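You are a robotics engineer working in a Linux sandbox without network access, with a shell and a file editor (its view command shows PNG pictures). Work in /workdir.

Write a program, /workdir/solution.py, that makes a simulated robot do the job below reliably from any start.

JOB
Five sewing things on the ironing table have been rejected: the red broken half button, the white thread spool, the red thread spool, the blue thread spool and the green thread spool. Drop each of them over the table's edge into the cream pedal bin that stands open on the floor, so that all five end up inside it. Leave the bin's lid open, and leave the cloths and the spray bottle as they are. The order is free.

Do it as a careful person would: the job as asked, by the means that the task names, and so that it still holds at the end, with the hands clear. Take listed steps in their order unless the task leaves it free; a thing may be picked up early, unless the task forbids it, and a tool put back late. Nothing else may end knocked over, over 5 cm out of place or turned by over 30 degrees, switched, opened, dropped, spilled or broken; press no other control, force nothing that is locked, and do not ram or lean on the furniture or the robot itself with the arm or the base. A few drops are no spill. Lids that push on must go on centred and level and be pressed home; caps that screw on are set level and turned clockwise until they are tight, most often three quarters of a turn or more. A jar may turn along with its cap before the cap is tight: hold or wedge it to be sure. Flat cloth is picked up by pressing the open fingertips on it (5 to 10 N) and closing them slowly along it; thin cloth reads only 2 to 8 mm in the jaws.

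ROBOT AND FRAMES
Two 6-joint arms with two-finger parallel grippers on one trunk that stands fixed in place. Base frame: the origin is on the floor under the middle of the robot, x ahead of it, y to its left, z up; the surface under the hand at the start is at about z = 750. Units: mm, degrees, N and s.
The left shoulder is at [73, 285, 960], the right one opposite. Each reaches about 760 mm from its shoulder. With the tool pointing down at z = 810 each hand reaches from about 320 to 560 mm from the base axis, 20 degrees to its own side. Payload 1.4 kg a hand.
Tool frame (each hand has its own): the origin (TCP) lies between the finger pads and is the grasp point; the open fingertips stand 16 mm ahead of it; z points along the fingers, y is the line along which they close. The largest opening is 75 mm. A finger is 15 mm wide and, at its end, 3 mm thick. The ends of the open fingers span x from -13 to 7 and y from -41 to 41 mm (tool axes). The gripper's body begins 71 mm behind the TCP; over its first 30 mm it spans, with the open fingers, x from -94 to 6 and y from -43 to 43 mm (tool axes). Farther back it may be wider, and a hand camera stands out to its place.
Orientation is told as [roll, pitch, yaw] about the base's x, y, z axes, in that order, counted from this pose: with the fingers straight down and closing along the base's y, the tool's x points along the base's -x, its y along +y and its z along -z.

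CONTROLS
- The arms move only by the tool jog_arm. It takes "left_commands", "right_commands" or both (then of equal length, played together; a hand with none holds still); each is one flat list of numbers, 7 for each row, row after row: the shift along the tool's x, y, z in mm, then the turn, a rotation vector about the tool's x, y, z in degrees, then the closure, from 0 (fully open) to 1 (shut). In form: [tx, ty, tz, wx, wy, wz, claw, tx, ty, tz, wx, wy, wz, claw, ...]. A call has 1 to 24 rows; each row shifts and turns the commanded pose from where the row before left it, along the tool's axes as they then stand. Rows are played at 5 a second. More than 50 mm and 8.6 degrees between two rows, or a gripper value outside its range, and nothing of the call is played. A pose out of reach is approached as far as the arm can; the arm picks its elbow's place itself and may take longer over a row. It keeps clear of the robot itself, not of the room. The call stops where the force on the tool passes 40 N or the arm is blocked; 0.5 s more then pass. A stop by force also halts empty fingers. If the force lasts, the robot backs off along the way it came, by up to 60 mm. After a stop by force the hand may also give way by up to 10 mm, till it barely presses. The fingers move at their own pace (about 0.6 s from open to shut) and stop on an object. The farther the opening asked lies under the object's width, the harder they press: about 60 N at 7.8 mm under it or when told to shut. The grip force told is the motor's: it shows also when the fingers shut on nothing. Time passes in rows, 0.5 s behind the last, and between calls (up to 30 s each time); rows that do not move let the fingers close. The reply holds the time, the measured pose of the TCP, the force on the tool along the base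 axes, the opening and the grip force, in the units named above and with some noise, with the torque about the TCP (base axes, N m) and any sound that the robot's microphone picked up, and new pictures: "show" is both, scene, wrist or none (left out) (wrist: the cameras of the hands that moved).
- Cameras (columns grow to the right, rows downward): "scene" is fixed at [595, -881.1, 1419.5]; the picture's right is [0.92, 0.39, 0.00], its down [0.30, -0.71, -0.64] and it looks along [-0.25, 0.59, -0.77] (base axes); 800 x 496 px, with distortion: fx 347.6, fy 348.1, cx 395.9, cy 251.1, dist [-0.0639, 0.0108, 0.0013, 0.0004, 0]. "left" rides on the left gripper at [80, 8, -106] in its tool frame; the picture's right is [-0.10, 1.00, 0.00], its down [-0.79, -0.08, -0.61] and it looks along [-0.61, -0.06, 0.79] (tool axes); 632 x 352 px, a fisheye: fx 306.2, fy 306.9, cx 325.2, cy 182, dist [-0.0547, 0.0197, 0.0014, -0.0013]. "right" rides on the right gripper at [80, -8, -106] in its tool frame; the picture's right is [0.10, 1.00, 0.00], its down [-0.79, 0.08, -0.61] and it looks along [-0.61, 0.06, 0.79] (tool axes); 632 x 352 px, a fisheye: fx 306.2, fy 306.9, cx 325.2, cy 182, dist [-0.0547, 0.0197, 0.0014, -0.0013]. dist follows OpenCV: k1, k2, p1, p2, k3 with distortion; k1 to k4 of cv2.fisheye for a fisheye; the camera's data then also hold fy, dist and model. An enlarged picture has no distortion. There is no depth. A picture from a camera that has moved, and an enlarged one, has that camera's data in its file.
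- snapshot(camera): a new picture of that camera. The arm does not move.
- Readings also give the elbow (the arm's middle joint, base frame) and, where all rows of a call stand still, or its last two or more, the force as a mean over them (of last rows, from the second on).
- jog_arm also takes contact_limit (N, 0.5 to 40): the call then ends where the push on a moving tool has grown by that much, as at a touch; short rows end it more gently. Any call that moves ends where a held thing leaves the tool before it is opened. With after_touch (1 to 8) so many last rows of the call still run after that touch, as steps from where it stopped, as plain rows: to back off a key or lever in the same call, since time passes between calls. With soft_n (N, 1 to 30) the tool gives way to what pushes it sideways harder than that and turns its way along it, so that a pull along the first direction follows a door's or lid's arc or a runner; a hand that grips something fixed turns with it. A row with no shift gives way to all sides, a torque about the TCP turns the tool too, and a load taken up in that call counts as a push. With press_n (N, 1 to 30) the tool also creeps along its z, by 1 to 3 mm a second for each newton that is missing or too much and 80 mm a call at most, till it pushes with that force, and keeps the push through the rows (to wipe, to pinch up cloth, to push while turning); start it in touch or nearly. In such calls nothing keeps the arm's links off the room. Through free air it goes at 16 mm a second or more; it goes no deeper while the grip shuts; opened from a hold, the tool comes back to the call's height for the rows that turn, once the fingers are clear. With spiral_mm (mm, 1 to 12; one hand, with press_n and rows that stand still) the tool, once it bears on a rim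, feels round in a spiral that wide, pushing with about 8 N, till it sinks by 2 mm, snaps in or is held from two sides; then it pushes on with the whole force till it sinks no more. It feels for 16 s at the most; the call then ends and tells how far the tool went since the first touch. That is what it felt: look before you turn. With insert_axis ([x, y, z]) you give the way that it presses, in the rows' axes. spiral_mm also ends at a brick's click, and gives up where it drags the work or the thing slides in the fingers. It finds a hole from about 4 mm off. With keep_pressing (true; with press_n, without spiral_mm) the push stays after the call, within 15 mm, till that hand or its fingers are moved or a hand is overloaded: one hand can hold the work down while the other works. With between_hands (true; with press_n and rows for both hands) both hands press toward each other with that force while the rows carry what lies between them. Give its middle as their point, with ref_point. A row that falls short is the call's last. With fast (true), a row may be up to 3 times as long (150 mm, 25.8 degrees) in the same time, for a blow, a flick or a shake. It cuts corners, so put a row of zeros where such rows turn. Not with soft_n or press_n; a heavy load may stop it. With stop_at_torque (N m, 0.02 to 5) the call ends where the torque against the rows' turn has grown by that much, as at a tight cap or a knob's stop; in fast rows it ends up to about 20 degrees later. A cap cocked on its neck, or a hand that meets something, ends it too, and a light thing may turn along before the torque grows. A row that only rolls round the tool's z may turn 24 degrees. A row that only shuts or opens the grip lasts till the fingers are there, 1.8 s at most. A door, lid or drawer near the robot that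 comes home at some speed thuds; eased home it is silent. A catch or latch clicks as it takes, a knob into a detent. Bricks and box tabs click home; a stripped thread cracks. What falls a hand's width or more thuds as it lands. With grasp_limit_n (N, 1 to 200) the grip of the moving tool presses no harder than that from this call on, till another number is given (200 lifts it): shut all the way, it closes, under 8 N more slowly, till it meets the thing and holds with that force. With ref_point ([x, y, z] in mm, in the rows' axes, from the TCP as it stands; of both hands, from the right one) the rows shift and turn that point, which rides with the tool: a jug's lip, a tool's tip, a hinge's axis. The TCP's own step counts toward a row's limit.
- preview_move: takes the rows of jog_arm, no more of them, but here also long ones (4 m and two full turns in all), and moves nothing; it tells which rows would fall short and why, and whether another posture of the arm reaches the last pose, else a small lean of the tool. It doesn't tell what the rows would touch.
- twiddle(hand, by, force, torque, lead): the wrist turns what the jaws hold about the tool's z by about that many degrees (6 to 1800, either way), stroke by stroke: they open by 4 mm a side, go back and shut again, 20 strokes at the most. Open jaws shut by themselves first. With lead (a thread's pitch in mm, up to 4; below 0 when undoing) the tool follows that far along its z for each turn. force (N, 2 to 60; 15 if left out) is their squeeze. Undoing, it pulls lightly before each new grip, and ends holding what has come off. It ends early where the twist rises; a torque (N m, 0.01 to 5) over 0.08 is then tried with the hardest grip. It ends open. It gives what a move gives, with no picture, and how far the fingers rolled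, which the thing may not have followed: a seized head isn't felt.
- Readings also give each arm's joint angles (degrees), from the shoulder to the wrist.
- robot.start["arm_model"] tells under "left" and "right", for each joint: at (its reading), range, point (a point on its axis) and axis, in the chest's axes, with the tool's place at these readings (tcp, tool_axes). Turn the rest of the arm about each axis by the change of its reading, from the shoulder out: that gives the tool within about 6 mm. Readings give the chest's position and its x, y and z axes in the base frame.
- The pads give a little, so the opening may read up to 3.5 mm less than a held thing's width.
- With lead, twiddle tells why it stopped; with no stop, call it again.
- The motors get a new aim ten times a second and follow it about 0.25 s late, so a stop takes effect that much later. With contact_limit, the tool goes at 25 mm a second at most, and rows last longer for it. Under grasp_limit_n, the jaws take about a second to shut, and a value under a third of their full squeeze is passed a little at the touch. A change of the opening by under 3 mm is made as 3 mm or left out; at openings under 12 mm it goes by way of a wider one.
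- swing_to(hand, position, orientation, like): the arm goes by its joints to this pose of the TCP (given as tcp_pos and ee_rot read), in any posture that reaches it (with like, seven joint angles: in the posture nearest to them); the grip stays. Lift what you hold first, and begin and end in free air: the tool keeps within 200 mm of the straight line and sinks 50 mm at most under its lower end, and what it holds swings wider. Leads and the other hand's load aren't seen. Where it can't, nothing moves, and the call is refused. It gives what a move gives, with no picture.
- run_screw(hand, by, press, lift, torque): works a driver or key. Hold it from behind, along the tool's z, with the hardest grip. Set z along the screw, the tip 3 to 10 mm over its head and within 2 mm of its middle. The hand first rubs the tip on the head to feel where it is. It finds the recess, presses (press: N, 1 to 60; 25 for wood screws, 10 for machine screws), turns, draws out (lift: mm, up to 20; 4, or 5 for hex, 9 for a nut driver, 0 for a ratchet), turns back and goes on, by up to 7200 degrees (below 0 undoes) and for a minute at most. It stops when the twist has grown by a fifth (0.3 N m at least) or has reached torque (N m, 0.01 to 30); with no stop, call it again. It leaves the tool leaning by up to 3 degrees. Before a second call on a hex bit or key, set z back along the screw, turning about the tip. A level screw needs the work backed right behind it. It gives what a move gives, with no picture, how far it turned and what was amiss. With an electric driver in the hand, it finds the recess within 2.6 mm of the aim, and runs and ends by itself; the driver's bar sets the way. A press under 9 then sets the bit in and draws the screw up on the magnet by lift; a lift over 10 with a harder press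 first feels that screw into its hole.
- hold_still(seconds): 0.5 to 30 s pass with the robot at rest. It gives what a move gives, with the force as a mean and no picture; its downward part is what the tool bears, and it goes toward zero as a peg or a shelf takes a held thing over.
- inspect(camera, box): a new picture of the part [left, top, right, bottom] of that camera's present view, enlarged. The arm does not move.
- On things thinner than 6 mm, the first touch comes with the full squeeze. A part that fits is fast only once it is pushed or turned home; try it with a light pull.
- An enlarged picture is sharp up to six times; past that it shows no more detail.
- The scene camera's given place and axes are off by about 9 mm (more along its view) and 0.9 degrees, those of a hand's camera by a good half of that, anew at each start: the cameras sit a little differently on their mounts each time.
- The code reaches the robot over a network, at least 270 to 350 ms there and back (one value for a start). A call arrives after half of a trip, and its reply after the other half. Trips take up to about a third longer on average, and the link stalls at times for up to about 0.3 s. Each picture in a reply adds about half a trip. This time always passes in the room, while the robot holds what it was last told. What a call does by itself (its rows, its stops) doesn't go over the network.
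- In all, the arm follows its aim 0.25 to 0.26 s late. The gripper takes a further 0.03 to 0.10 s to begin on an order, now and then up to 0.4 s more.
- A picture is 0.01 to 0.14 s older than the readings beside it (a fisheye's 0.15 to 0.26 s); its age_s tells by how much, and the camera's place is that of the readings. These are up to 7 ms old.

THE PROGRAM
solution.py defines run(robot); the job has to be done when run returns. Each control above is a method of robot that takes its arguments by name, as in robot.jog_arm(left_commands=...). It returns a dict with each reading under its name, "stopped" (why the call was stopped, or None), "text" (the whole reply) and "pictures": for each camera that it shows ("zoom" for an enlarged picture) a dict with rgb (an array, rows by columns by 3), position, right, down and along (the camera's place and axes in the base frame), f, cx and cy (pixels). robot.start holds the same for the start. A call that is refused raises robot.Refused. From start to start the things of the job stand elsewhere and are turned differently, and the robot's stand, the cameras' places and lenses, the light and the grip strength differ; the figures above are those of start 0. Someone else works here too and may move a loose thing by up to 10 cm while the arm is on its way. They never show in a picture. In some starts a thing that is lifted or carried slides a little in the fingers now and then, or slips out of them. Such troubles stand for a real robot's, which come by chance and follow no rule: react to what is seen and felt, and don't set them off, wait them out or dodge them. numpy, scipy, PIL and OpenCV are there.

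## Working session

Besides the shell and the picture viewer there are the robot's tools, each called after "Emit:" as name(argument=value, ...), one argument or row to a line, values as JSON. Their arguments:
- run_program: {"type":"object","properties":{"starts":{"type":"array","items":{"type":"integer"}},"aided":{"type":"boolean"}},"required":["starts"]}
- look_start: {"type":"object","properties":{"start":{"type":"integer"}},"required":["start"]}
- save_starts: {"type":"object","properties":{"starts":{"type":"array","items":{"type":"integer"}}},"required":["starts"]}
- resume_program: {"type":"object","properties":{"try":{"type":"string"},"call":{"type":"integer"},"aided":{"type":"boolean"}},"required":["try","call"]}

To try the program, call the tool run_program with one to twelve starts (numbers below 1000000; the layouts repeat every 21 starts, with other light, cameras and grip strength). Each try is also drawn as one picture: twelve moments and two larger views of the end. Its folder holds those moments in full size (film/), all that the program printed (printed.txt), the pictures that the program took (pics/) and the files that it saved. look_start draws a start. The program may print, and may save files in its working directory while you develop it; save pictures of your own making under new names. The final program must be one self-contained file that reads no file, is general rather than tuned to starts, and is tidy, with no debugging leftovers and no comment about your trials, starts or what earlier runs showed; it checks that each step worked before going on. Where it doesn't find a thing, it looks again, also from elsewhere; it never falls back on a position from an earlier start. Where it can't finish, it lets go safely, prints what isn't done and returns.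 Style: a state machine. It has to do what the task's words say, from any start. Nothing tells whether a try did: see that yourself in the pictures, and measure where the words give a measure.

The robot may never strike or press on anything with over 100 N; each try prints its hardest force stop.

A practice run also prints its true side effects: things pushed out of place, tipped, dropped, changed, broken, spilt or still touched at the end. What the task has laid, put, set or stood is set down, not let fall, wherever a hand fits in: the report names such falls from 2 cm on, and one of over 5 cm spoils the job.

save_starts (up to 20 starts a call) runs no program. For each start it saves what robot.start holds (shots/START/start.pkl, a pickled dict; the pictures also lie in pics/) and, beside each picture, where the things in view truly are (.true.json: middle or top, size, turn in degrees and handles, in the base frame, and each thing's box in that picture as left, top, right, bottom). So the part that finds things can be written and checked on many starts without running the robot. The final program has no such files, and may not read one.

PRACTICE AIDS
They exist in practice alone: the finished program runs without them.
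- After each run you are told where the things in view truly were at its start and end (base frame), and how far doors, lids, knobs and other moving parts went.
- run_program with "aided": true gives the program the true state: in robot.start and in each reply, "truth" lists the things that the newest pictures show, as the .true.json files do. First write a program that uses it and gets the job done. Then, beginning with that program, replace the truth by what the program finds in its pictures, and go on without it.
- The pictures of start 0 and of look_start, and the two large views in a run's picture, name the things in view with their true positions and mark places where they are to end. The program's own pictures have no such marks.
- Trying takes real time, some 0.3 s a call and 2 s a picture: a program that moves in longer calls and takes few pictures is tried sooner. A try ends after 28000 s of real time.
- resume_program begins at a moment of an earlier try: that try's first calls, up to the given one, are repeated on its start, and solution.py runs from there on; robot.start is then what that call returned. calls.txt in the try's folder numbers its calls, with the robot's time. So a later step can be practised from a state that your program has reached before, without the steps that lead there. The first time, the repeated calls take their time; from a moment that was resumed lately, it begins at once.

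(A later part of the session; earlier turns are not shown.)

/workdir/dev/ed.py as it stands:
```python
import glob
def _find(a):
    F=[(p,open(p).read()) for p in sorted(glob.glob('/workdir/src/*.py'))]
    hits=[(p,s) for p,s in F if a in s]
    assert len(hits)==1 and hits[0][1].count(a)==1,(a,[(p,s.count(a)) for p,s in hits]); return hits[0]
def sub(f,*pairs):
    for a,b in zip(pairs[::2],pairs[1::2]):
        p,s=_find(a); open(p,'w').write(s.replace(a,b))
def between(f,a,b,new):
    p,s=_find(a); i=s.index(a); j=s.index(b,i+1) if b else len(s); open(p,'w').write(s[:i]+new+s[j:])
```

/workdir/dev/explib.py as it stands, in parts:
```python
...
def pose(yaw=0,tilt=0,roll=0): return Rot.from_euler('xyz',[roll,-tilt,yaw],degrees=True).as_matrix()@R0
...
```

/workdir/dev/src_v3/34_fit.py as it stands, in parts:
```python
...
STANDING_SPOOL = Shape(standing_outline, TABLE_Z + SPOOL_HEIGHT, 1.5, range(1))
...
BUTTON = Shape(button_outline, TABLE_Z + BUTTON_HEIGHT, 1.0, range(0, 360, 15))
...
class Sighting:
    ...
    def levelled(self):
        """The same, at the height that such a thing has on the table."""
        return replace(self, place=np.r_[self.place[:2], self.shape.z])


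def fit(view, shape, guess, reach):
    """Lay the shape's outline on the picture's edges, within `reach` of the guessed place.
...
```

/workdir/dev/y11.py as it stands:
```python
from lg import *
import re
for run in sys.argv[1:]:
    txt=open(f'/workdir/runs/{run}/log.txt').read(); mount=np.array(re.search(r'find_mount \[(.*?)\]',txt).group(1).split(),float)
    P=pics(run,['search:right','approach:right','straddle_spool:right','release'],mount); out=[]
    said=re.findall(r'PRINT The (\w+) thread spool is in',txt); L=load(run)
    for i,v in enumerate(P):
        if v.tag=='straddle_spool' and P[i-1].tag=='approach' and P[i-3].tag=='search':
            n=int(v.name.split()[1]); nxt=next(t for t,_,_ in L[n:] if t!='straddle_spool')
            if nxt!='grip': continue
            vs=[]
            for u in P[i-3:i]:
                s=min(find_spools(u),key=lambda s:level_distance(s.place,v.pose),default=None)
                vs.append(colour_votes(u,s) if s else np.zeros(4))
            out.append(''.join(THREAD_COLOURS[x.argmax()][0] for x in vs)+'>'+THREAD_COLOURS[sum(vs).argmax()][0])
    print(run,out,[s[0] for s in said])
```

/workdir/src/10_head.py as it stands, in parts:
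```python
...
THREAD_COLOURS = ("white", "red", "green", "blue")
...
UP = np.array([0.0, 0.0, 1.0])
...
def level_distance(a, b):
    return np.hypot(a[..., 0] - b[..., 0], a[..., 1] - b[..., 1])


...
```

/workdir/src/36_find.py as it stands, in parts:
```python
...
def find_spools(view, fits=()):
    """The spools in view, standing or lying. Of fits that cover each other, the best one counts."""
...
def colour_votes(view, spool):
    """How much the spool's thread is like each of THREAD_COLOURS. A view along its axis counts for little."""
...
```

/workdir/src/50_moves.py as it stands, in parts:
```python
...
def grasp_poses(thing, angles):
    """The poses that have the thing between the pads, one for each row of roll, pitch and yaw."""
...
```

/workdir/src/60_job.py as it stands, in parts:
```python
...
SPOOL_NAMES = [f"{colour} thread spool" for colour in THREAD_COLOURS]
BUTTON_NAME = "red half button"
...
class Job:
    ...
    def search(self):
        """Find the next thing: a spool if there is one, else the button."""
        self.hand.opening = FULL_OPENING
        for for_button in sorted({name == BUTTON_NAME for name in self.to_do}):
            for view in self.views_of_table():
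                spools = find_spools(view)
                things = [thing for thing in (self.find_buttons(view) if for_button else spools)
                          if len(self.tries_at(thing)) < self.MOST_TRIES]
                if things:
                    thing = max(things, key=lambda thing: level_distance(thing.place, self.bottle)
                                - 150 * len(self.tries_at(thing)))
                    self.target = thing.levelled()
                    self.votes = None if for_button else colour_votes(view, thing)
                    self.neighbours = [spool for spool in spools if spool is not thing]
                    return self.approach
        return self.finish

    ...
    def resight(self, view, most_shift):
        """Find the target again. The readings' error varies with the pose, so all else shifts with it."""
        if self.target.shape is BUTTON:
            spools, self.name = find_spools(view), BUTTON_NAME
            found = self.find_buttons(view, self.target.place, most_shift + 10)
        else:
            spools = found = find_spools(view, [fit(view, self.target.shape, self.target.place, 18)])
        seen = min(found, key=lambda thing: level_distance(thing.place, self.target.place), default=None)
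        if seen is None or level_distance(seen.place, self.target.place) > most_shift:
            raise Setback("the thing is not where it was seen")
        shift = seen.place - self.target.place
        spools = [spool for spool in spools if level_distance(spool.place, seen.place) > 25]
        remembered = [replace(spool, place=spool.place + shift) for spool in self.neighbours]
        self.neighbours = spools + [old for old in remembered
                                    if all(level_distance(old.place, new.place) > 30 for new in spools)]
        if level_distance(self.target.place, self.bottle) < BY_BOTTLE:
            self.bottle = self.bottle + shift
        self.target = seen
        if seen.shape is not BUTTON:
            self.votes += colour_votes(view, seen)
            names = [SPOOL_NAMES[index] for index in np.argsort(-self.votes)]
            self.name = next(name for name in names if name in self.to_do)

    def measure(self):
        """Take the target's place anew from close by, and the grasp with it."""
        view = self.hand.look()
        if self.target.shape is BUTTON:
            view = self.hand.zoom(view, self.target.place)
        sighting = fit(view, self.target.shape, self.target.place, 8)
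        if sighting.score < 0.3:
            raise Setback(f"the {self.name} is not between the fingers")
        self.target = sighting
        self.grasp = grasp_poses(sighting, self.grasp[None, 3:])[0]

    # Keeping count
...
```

```bash
cd /workdir/dev; cat > edit.py <<'E'
from ed import *
sub('',
'''        self.target = seen
        if seen.shape is not BUTTON:
            self.votes += colour_votes(view, seen)
            names = [SPOOL_NAMES[index] for index in np.argsort(-self.votes)]
            self.name = next(name for name in names if name in self.to_do)
''','''        self.take_note(view, seen)
''',
'            spools, self.name = find_spools(view), BUTTON_NAME\n','            spools = find_spools(view)\n',
'''        self.target = sighting
        self.grasp = grasp_poses(sighting, self.grasp[None, 3:])[0]
''','''        self.take_note(view, sighting)
        self.grasp = grasp_poses(sighting, self.grasp[None, 3:])[0]

    def take_note(self, view, sighting):
        """Keep the newest sighting of the target, and name the target by all the looks at it."""
        self.target, self.name = sighting, BUTTON_NAME
        if sighting.shape is not BUTTON:
            self.votes += colour_votes(view, sighting)
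            names = [SPOOL_NAMES[index] for index in np.argsort(-self.votes)]
            self.name = next(name for name in names if name in self.to_do)
''',
'''                    self.target = thing.levelled()
                    self.votes = None if for_button else colour_votes(view, thing)
''','''                    self.target, self.votes = thing.levelled(), np.zeros(len(THREAD_COLOURS))
''')
E
python edit.py; python - <<'E'
s=open('y11.py').read()
s=s.replace("for u in P[i-3:i]:","for u in P[i-2:i+1]:").replace("s=min(find_spools(u),key=lambda s:level_distance(s.place,v.pose),default=None)","s=fit(u,STANDING_SPOOL,v.pose[:3]+13*UP,8) if u is v else min(find_spools(u),key=lambda s:level_distance(s.place,v.pose),default=None)")
open('y11.py','w').write(s)
E
python y11.py 030_start135 020_start156 020_start177 020_start198 027_start46 027_start42 027_start43 027_start56 014_start45 014_start50 015_start44 015_start47 015_start53 019_start114
```

```text
030_start135 ['www>w'] ['w']
020_start156 ['bbb>b', 'rrr>r', 'www>w', 'www>w'] ['b', 'r', 'w', 'g']
020_start177 ['www>w', 'wwb>b', 'rrr>r', 'www>w'] ['w', 'b', 'r', 'g']
020_start198 ['bbb>b', 'rrr>r', 'www>w', 'wwg>w'] ['b', 'r', 'w', 'g']
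027_start46 ['bbb>b', 'ggg>g', 'rrr>r', 'www>w'] ['b', 'g', 'r', 'w']
027_start42 ['rrr>r', 'bbb>b', 'ggg>g', 'www>w'] ['r', 'b', 'g', 'w']
027_start43 ['rrr>r', 'bbb>b', 'wgg>g', 'www>w'] ['r', 'b', 'g', 'w']
027_start56 ['rrr>r', 'wgg>g', 'wbb>b', 'www>w'] ['r', 'g', 'b', 'w']
014_start45 ['bbb>b', 'rrr>r', 'www>w', 'ggg>g'] ['b', 'r', 'w', 'g']
014_start50 ['rrr>r', 'wwb>w', 'wgg>g', 'www>w'] ['r', 'w', 'g', 'b']
015_start44 ['bbb>b', 'www>w', 'ggg>g', 'rrr>r'] ['b', 'w', 'g', 'r']
015_start47 ['rrr>r', 'bbb>b', 'www>w', 'wgg>g'] ['r', 'b', 'w', 'g']
015_start53 ['rrr>r', 'bbb>b', 'wgg>g', 'www>w'] ['r', 'b', 'g', 'w']
019_start114 ['wbb>b', 'rrr>r', 'www>w', 'wgg>g'] ['b', 'r', 'w', 'g']
```

```bash
cd /workdir; ls; ls dev | head -80; ls src; wc -l src/*.py; cat dev/build.py
```

```text
dev
pics
runs
shots
solution.py
src
start0
view
Z.pkl
bot.pkl
btn_parts.pkl
btn_r.pkl
btn_w.pkl
btn_wr.pkl
build.py
det0.pkl
det1.pkl
e1.py
e2.py
e3.py
e4.py
e5.py
e6.py
e7.py
e8.py
e9.py
ed.py
edit.py
ex_button.py
ex_far.py
ex_lying.py
ex_slip.py
explib.py
final_v1.py
final_v3.py
geo.py
hooks.py
jl.py
lay.py
lg.py
log_v2.py
mk_hold.py
mk_slip.py
mont.py
mounts.pkl
p1.py
rec.py
s3.py
s4.py
spoolfits.pkl
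src_v2
src_v3
st.py
summ.py
t1.py
t10.py
t11.py
t2.py
t3.py
t4.py
t5.py
t6.py
t7.py
t8.py
t9.py
tr.py
u1.py
u2.py
u2b.py
u3.py
u4.py
v3.py
v4.py
v5.py
v6.py
w1.py
w2.py
w3.py
w4.py
w5.py
w6.py
x1.py
x2.py
x3.py
y1.py
y10.py
y11.py
y2.py
10_head.py
20_plan.py
30_view.py
32_shapes.py
34_fit.py
36_find.py
40_hand.py
50_moves.py
60_job.py
   94 src/10_head.py
  175 src/20_plan.py
   90 src/30_view.py
   55 src/32_shapes.py
   98 src/34_fit.py
  179 src/36_find.py
  109 src/40_hand.py
  151 src/50_moves.py
  386 src/60_job.py
 1337 total
import glob,sys
s=''.join(open(f).read() for f in sorted(glob.glob('/workdir/src/*.py')))
if 'final' not in sys.argv:
    extra=''.join(open(f).read() for f in sys.argv[1:])
    s+=open('/workdir/dev/hooks.py').read().replace('#EXTRA',extra)
compile(s,'s','exec'); open('/workdir/solution.py','w').write(s); print(len(s.splitlines()),'lines')
```

```bash
cd /workdir/dev; python build.py final; cd ..; sed -n 1,460p solution.py
```

```text
1337 lines
"""Drop four thread spools and a broken half button from the ironing table into the pedal bin.

The right hand does the job, guided by its own camera. Lengths are in mm and angles in degrees,
in the base frame. A pose is [x, y, z, roll, pitch, yaw], as the robot reads it.
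"""
import math
from dataclasses import dataclass, replace
from functools import cached_property
from itertools import chain
from operator import itemgetter

import cv2
import numpy as np
from scipy.spatial.transform import Rotation

TABLE_Z = 750.0
SPOOL_RADIUS, SPOOL_HEIGHT, FLANGE_THICKNESS, HOLE_RADIUS = 14.0, 42.0, 3.0, 3.2
THREAD_RADIUS, THREAD_LENGTH = 12.7, 29.5
THREAD_COLOURS = ("white", "red", "green", "blue")
BUTTON_RADIUS, BUTTON_HEIGHT = 11.0, 3.0
# Half of the button's broken edge, from the middle of its circle; x points to its round side.
BUTTON_BREAK = np.array([[-2.7, 10.7, 0], [-1.2, 6.7, 0], [-3.2, 4.1, 0], [0.4, 3, 0], [0.4, 1.1, 0],
                         [-3, 0, 0]])
BIN_RADIUS, BIN_HEIGHT = 116.5, 345.0
LID_RADIUS, LID_OUT, LID_UP, LID_LEAN = 126.0, 135.5, 129.0, 5.0

FULL_OPENING = 75.0
TIP_AHEAD = 15.0
CAMERA_IN_TOOL = np.array([80.0, -8.0, -106.0])
UP = np.array([0.0, 0.0, 1.0])
FINGERS_DOWN = np.diag([-1.0, 1.0, -1.0])

# A finger in the tool frame, with y counted outward from its pad.
FINGER_INNER_EDGE = np.array([[6, 0, 15], [-5, 0, 15.3], [-14, 0.3, 5.5], [-25, 1, -8]])
FINGER_OUTER_EDGE = np.array([[6, 3, 15], [6, 7.5, -11.5], [6, 14, -28.4]])
FINGER_CORNERS = np.vstack([FINGER_INNER_EDGE, FINGER_OUTER_EDGE,
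                            [[6, 28, -45], [6, 28, -71], [6, 0, -71], [-90, 0, -71], [-90, 0, -45]]])


def heading(degrees):
    """The level unit vector(s) at this angle from the base's x axis."""
    angle = np.radians(degrees)
    return np.stack([np.cos(angle), np.sin(angle), np.zeros_like(angle)], axis=-1)


def bearing(vector):
    return np.degrees(np.arctan2(vector[..., 1], vector[..., 0]))


def wrap(degrees, period=360.0):
    return (degrees + period / 2) % period - period / 2


def level_distance(a, b):
    return np.hypot(a[..., 0] - b[..., 0], a[..., 1] - b[..., 1])


def grid(*values):
    """Every combination of the given values, one to a row."""
    return np.stack(np.meshgrid(*values, indexing="ij"), -1).reshape(-1, len(values)).astype(float)


def tool_axes(poses):
    """The tool's axes, as the columns of a matrix, for each pose."""
    turns = Rotation.from_euler("xyz", poses[..., 3:].reshape(-1, 3), degrees=True)
    return turns.as_matrix().reshape(*poses.shape[:-1], 3, 3) @ FINGERS_DOWN


def shifted(poses, shift):
    moved = np.array(poses, float)
    moved[..., :3] += shift
    return moved


def backed_off(poses, distance):
    return shifted(poses, -distance * tool_axes(poses)[..., 2])


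def breed(cost, starts, spread, rounds=20, brood=80):
    """Look for the cheapest values: keep the best, and vary them less and less.

    `cost` takes a batch of trials and the present share of `spread`.
    """
    random = np.random.default_rng(0)
    best = starts[np.argsort(cost(starts, 1.0))[:12]]
    for share in np.geomspace(1.0, 0.05, rounds):
        first, second, third = best[random.integers(len(best), size=(3, brood))]
        noise = random.normal(size=first.shape) * (random.random(first.shape) < 0.6)
        trials = np.concatenate([best, first + (second - third) / 2 + share * noise * spread])
        costs = cost(trials, share)
        best = trials[np.argsort(costs)[:8]]
    return best[0], costs.min()


# ---------------------------------------------------------------- reach and clearance

SHOULDER = np.array([60.0, -300.0, 960.0])
SHOULDER_OFFSET, UPPER_ARM, FOREARM, WRIST_LINK, ELBOW_OFFSET = 20.0, 264.0, 252.3, 74.0, 13.8
WRIST_IN_TOOL = np.array([-44.0, 0.0, -166.3])
LEFT_PARK = np.array([240.0, 470.0, 990.0, 0.0, 0.0, 40.0])

# Balls (x, y, z, radius) that cover the hand, in the tool frame; a finger's y counts from its pad.
FINGER_BALLS = np.array([[0, 1, 8, 7], [-5, 3, -6, 11], [-22, 3, -8, 8], [-8, 8, -26, 14],
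                         [-38, 6, -25, 11], [-8, 14, -50, 16], [-35, 14, -48, 16],
                         [-60, 14, -48, 15], [-83, 14, -50, 14]], float)
BODY_BALLS = np.array([[x, y, -77, 20] for x in (-11, -44, -77) for y in (-27, 27)]
                      + [[-44, 0, z, 32] for z in (-105, -140, -175)]
                      + [[20, -4, -119, 10], [50, -6, -117, 10], [87, -8, -114, 20]], float)
ARM_RADII = np.array([42, 48, 48, 48, 48, 55], float)


def solve_arm(poses):
    """Degrees to the nearest joint limit (below 0: out of reach), and the middles of ARM_RADII."""
    axes = tool_axes(poses)
    along = axes[..., 2]
    wrist = poses[..., :3] + axes @ WRIST_IN_TOOL
    swing = bearing(wrist - SHOULDER)
    out, side = heading(swing), heading(swing + 90)
    pitch = np.arctan2((along * out).sum(-1), along[..., 2]) % (2 * np.pi)
    link = np.sin(pitch)[..., None] * out + np.cos(pitch)[..., None] * UP
    front = np.cross(link, side)
    knuckle = wrist - WRIST_LINK * link
    root = SHOULDER + SHOULDER_OFFSET * out
    span = np.linalg.norm(knuckle - root, axis=-1)
    bend = np.arccos(np.clip((span ** 2 - UPPER_ARM ** 2 - FOREARM ** 2)
                             / (2 * UPPER_ARM * FOREARM), -1, 1))
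    lift = (np.arctan2(((knuckle - root) * out).sum(-1), (knuckle - root)[..., 2])
            - np.arctan2(FOREARM * np.sin(bend), UPPER_ARM + FOREARM * np.cos(bend)))
    nod = np.degrees(pitch - lift - bend) - ELBOW_OFFSET
    roll = np.degrees(np.arctan2((axes[..., 1] * front).sum(-1), -(axes[..., 0] * front).sum(-1)))
    room = np.min([(UPPER_ARM + FOREARM - 4 - span) / 2, 155 - np.degrees(bend), 86 - np.abs(nod),
                   108 - np.degrees(lift), 114 - np.abs(roll), 95 - np.abs(swing)], axis=0)
    elbow = root + UPPER_ARM * (np.sin(lift)[..., None] * out + np.cos(lift)[..., None] * UP)
    forearm = [knuckle + share * (elbow - knuckle) for share in np.linspace(0, 1, 5)]
    return room, np.stack([wrist + 65 * front, *forearm], axis=-2)


@dataclass
class Post:
    """An upright cylinder, drawn out by `stretch` to both sides, to be given `keep` mm of room."""
    place: np.ndarray
    radius: float
    low: float
    high: float
    keep: float
    stretch: float = 0.0
    turn: float = 0.0

    def distance(self, points):
        dx, dy = points[..., 0] - float(self.place[0]), points[..., 1] - float(self.place[1])
        cos, sin = heading(self.turn)[:2].tolist()
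        lengthwise = np.maximum(np.abs(dx * cos + dy * sin) - self.stretch, 0)
        aside = np.hypot(lengthwise, dy * cos - dx * sin) - self.radius
        above = np.maximum(points[..., 2] - self.high, self.low - points[..., 2])
        return (np.hypot(np.maximum(aside, 0), np.maximum(above, 0))
                + np.minimum(np.maximum(aside, above), 0))


@dataclass
class Block:
    """A box along the base's axes, to be given `keep` mm of room."""
    middle: np.ndarray
    half: np.ndarray
    keep: float

    def distance(self, points):
        return np.linalg.norm(np.maximum(np.abs(points - self.middle) - self.half, 0), axis=-1)


PLATFORM = Block(np.array([40.0, 0.0, 830.0]), np.array([127.0, 447.0, 37.0]), 22)
ROBOT_PARTS = [PLATFORM, Post(SHOULDER, 42, 860, 1230, 25), Post(np.array([-25.0, 0.0]), 25, 860, 1600, 25),
               Post(LEFT_PARK[:3] + 40 * heading(LEFT_PARK[5]), 130, 980, 1400, 30)]


def bottle_posts(place):
    """The spray bottle's body, shoulders, neck and head, whichever way it is turned."""
    return [Post(place, radius, TABLE_Z + low, TABLE_Z + high, 42)
            for radius, low, high in ((41, 0, 90), (31, 90, 122), (18, 122, 165), (54, 165, 225))]


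def lid_post(rim, hinge):
    return Post(rim + (LID_OUT + 15) * heading(hinge), 20, 0, BIN_HEIGHT + 2 * LID_UP + 12, 70,
                LID_RADIUS - 15, hinge + 90)


def table_post(edge, inward):
    """Everything behind the table's edge, down to the floor."""
    return Post(edge + 295 * heading(inward), 300, 0, TABLE_Z, 55, 1000, inward + 90)


class Space:
    """Where the hand may go, among the given posts, at one opening and with or without a load."""

    LEAST_GAP = 3.0

    def __init__(self, posts, opening=FULL_OPENING, floor=TABLE_Z + 18, loaded=False):
        fingers = FINGER_BALLS + [0, opening / 2, 0, 0]
        load = [[0, 0, 15, 15]] if loaded else np.empty((0, 4))
        self.balls = np.vstack([fingers, fingers * [1, -1, 1, 1], BODY_BALLS, load])
        self.posts, self.floor, self.loaded = posts, floor, loaded

    def judge(self, poses):
        """For each pose: by how much it breaks a limit (0 if it doesn't), and how cramped it is."""
        room, arm = solve_arm(poses)
        hand = np.float32(poses[..., None, :3] + self.balls[:, :3] @ np.swapaxes(tool_axes(poses), -1, -2))
        centres = np.concatenate([hand, arm], axis=-2).astype(np.float32)
        radii = np.r_[self.balls[:, 3], ARM_RADII].astype(np.float32)
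        gaps = [((part.distance(hand) - self.balls[:, 3]).min(-1), part.keep) for part in ROBOT_PARTS]
        gaps += [((post.distance(centres) - radii).min(-1), post.keep) for post in self.posts]
        sunk = self.floor - (centres[..., 2] - radii).min(-1)
        fault = np.maximum(-room, 0) + np.maximum(sunk, 0)
        cramp = np.maximum(1 - room / 8, 0) ** 2 / 4
        for gap, keep in gaps:
            fault = fault + np.maximum(self.LEAST_GAP - gap, 0)
            cramp = cramp + np.maximum(1 - gap / keep, 0) ** 2
        return fault, cramp

    def choose(self, stages, dislike, starts, spread):
        """The best way to do a move, as a row of poses, and each pose's fault.

        `stages` makes the rows of poses from a batch of trials, and `dislike` rates the trials.
        """
        def cost(trials, _):
            fault, cramp = self.judge(stages(trials))
            return dislike(trials) + 20 * fault.sum(-1) + 10 * cramp.max(-1) + 3 * cramp.mean(-1)

        poses = stages(breed(cost, starts, spread, rounds=14)[0][None])[0]
        return poses, self.judge(poses)[0]

    def route(self, start, goal):
        """Waypoints from start to goal: short, clear, and low with a load. None if there are none."""
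        ends = np.array([start, goal])
        end_fault, end_cramp = self.judge(ends)
        allowed = end_fault[0] + 0.5
        fault, cramp = self.judge(np.linspace(start, goal, 60))
        if fault.max() <= allowed and cramp.max() <= end_cramp.max() + 0.02:
            return ends
        straight = np.linspace(start, goal, 5)

        def bent(trials):
            """A trial shifts each of three inner waypoints, and all of them together."""
            shifts = trials.reshape(-1, 4, 6)
            return straight + np.pad(shifts[:, :3] + shifts[:, 3:], ((0, 0), (1, 1), (0, 0)))

        found = []
        for side in (0, 1, -1, 2):
            first = np.zeros((4, 6))
            first[:3, :3] = 90 * side * heading(bearing(straight[1:-1, :3] - SHOULDER))
            best, _ = breed(lambda trials, _: self._cost(bent(trials), 8), first.reshape(1, -1),
                            np.tile([30, 30, 22, 6, 6, 16], 4), rounds=28, brood=70)
            if self.judge(self._along(bent(best), 30))[0].max() <= allowed:
                found.append(bent(best))
        return min(found, key=lambda paths: self._cost(paths, 30)[0])[0] if found else None

    @staticmethod
    def _along(paths, count):
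        share = (np.arange(count)[:, None] + 0.5) / count
        return paths[..., :-1, None, :] * (1 - share) + paths[..., 1:, None, :] * share

    def _cost(self, paths, count):
        poses = self._along(paths, count)
        fault, cramp = self.judge(poses)
        rate = 1 + 40 * cramp + 10 * fault
        if self.loaded:
            rate += np.maximum(poses[..., 2] - paths[:, [0, -1], 2].max(), 0) / 40
        steps = np.linalg.norm(np.diff(paths, axis=1) * [1, 1, 1, 2.5, 2.5, 1], axis=-1)
        return (steps * rate.mean(-1)).sum(-1) + 1500 * cramp.max((1, 2)) + 100 * fault.max((1, 2))


# ---------------------------------------------------------------- pictures

FAINTEST_EDGE = 0.03


def smoothed(image, sigma):
    return cv2.GaussianBlur(image, (0, 0), sigma)


def edge_field(rgb, sigma=1.0):
    """Each edge's direction, as a unit vector of twice its angle, whatever its contrast."""
    smooth = np.log(smoothed(rgb, sigma) + 15)
    along = (cv2.Sobel(smooth, -1, 0, 1) - 1j * cv2.Sobel(smooth, -1, 1, 0)) / 8
    strongest = cv2.dilate((np.abs(along) ** 2).sum(-1), np.ones((5, 5)))
    field = (along ** 2).sum(-1) / (strongest + FAINTEST_EDGE ** 2)
    return np.dstack([field.real, field.imag])


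class View:
    """A picture of the hand camera, whole or enlarged. Pixels are complex: column + 1j * row."""

    def __init__(self, picture, pose, opening, mount=(0.0, 0.0, 0.0)):
        self.picture, self.pose, self.opening = picture, pose, opening
        self.rgb = picture["rgb"].astype(np.float32)
        self.axes = np.array([picture["right"], picture["down"], picture["along"]], float).T
        self.place = picture["position"] + tool_axes(pose) @ mount
        self.focal = picture["f"], picture.get("fy", picture["f"])
        self.middle = complex(picture["cx"], picture["cy"])
        self.fisheye = np.r_[picture["dist"][::-1], 1] if picture.get("model") == "fisheye" else None
        self._edges = {}

    def project(self, points):
        x, y, z = np.moveaxis(((points - self.place) @ self.axes).astype(np.float32), -1, 0)
        if self.fisheye is None:
            scale = 1 / np.maximum(z, 1)
        else:
            aside = np.hypot(x, y) + 1e-6
            angle = np.arctan2(aside, z)
            scale = np.minimum(angle, 1.5)
            scale = scale * np.polyval(self.fisheye.astype(np.float32), scale ** 2) / aside
        return self.middle + scale * (self.focal[0] * x + 1j * self.focal[1] * y)

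    def sample(self, image, pixels):
        """The image's values at the pixels; 0 outside of it."""
        flat = np.asarray(pixels, np.complex64).ravel()
        rows = np.resize(flat, (len(flat) // 1000 + 1, 1000))
        values = cv2.remap(image, rows.real, rows.imag, cv2.INTER_LINEAR)
        return values.reshape(-1, *image.shape[2:])[:len(flat)].reshape(pixels.shape + image.shape[2:])

    def plan(self, points):
        """The colours at these points, and whether they are in sight."""
        pixels = self.project(points)
        return self.sample(self.rgb, pixels), self.sample(self.open_part, pixels) > 0.5

    def from_tool(self, points):
        return self.pose[:3] + points @ tool_axes(self.pose).T

    @cached_property
    def open_part(self):
        """1 where the room is seen, 0 on the gripper and outside of the lens's circle."""
        height, width = self.rgb.shape[:2]
        mask = np.ones((height, width), np.float32)
        if self.fisheye is not None:
            pixels = np.arange(width) + 1j * np.arange(height)[:, None]
            mask *= np.abs(pixels - self.middle) < 1.03 * self.focal[0]
        for side in (1, -1):
            corners = (FINGER_CORNERS + [0, self.opening / 2, 0]) * [1, side, 1]
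            pixels = self.project(self.from_tool(corners))
            hull = cv2.convexHull(np.c_[pixels.real, pixels.imag].round().astype(np.int32))
            cv2.fillConvexPoly(mask, hull, 0)
        return cv2.erode(mask, np.ones((5, 5)))

    @cached_property
    def all_edges(self):
        return edge_field(self.rgb)

    def agreement(self, outline, blur, on_gripper=False):
        """How well the picture's edges run along an outline: about 1 if they all do, 0 by chance."""
        blur = float(2 ** np.round(np.log2(max(blur, 1))))
        if (blur, on_gripper) not in self._edges:
            field = self.all_edges if on_gripper else self.all_edges * self.open_part[..., None]
            self._edges[blur, on_gripper] = smoothed(field, blur) * math.hypot(1, blur)
        points, directions, weights = outline
        pixels = self.project(points)
        steps = (self.project(points + directions) - pixels) ** 2
        field = self.sample(self._edges[blur, on_gripper], pixels)
        along = (field[..., 0] * steps.real + field[..., 1] * steps.imag) / (np.abs(steps) + 1e-6)
        return (along * weights).sum(-1) / weights.sum(-1)


# ---------------------------------------------------------------- outlines of the things
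# An outline is (points, directions, weights); leading axes run over the trials of a fit.

def unit(vectors):
    return vectors / (np.linalg.norm(vectors, axis=-1, keepdims=True) + 1e-9)


def joined(*outlines):
    parts = [np.broadcast_arrays(points, directions, np.asarray(weights, float)[..., None])
             for points, directions, weights in outlines]
    points, directions, weights = (np.concatenate(part, axis=-2) for part in zip(*parts))
    return points, directions, weights[..., 0]


def arc(centre, first, second, radius, count, span=360):
    """Part of a circle in the plane of two unit vectors, with its middle toward the first."""
    cos, sin, _ = heading(span * ((np.arange(count) + 0.5) / count - 0.5)).T[..., None]
    first, second = first[..., None, :], second[..., None, :]
    return centre[..., None, :] + radius * (cos * first + sin * second), cos * second - sin * first, 1


def line(start, end, count):
    step = (end - start)[..., None, :]
    return start[..., None, :] + step * (np.arange(count)[:, None] + 0.5) / count, unit(step), 1


def finger_outline(opening):
    edges = [(edge + [0, opening / 2, 0]) * [1, side, 1]
             for edge in (FINGER_INNER_EDGE, FINGER_OUTER_EDGE) for side in (1, -1)]
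    edges += [np.array([inner[0], outer[0]]) for inner, outer in zip(edges[:2], edges[2:])]
    return joined(*[line(a, b, int(np.linalg.norm(b - a) / 2) + 3)
                    for edge in edges for a, b in zip(edge, edge[1:])])


def spool_outline(middle, axis, eye):
    """The flanges, the hole and the thread's sides, as far as they are seen from `eye`."""
    axis = axis * np.where(((eye - middle) * axis).sum(-1, keepdims=True) < 0, -1, 1)
    aside = unit(np.cross(axis, eye - middle))
    facing = np.cross(aside, axis)
    near, far = middle + axis * SPOOL_HEIGHT / 2, middle - axis * SPOOL_HEIGHT / 2
    thread = axis * THREAD_LENGTH / 2
    points, directions, _ = joined(
        arc(near - FLANGE_THICKNESS * axis, facing, aside, SPOOL_RADIUS, 10, 150),
        arc(middle - thread, facing, aside, THREAD_RADIUS, 14, 160),
        arc(far, facing, aside, SPOOL_RADIUS, 16, 190),
        *[line(middle - thread + side * aside, middle + thread + side * aside, 12)
          for side in (THREAD_RADIUS, -THREAD_RADIUS)])
    rays = points - eye
    reach = ((near - eye) * axis).sum(-1)[..., None] / ((rays * axis[..., None, :]).sum(-1) - 1e-6)
    off_face = np.linalg.norm(eye + rays * reach[..., None] - near[..., None, :], axis=-1)
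    return joined((points, directions, np.clip(off_face - SPOOL_RADIUS, 0, 1)),
                  arc(near, facing, aside, SPOOL_RADIUS, 40),
                  arc(near + 0.6 * axis, facing, aside, HOLE_RADIUS, 14))


def standing_outline(top, frame, eye):
    return spool_outline(top - frame[..., 2] * SPOOL_HEIGHT / 2, frame[..., 2], eye)


def lying_outline(middle, frame, eye):
    """The thread's sides count threefold, so that they weigh as much as the flanges' many edges."""
    points, directions, weights = spool_outline(middle, frame[..., 0], eye)
    lengthwise = np.abs((directions * frame[..., None, :, 0]).sum(-1)) > 0.9
    return points, directions, np.where(lengthwise, 3, 1) * weights


def in_four_parts(outline, middle, frame):
    """A lying spool's outline with four rows of weights: for its two sides and for its two ends."""
    points, directions, weights = outline
    x, y, _ = ((points - middle) @ frame).T
    side = np.abs(directions @ frame[:, 0]) > 0.9
    return points, directions, weights * [side & (y > 0), side & (y < 0), ~side & (x > 0), ~side & (x < 0)]


def button_outline(centre, frame, eye):
    """The top face, and the foot of the round wall as far as that faces `eye`."""
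    corners = np.vstack([BUTTON_BREAK, BUTTON_BREAK[-2::-1] * [1, -1, 1]])
    corners = [centre + frame @ corner for corner in corners]
    foot = centre - BUTTON_HEIGHT * frame[..., 2]
    points, directions, _ = arc(foot, frame[..., 0], frame[..., 1], BUTTON_RADIUS, 20, 206)
    facing = (unit(points - foot[..., None, :]) * unit(eye - foot)[..., None, :]).sum(-1)
    return joined(arc(centre, frame[..., 0], frame[..., 1], BUTTON_RADIUS, 30, 206),
                  (points, directions, np.clip(2 * facing, 0, 1)),
                  *[line(a, b, 3) for a, b in zip(corners, corners[1:])])


def rim_outline(centre, frame, _):
    return joined(arc(centre, frame[..., 0], frame[..., 1], BIN_RADIUS, 60))


def open_bin_outline(centre, frame, eye):
    """The rim, and the lid that stands on its hinge at the frame's x side."""
    out, aside, up = np.moveaxis(frame, -1, 0)
    lid = arc(centre + LID_OUT * out + LID_UP * up, up + np.radians(LID_LEAN) * out, aside,
              LID_RADIUS, 70, 300)
    return joined(rim_outline(centre, frame, eye), lid)


@dataclass(frozen=True)
class Shape:
    """A kind of thing: its outline, the height of its own origin, and how to search for it."""
```

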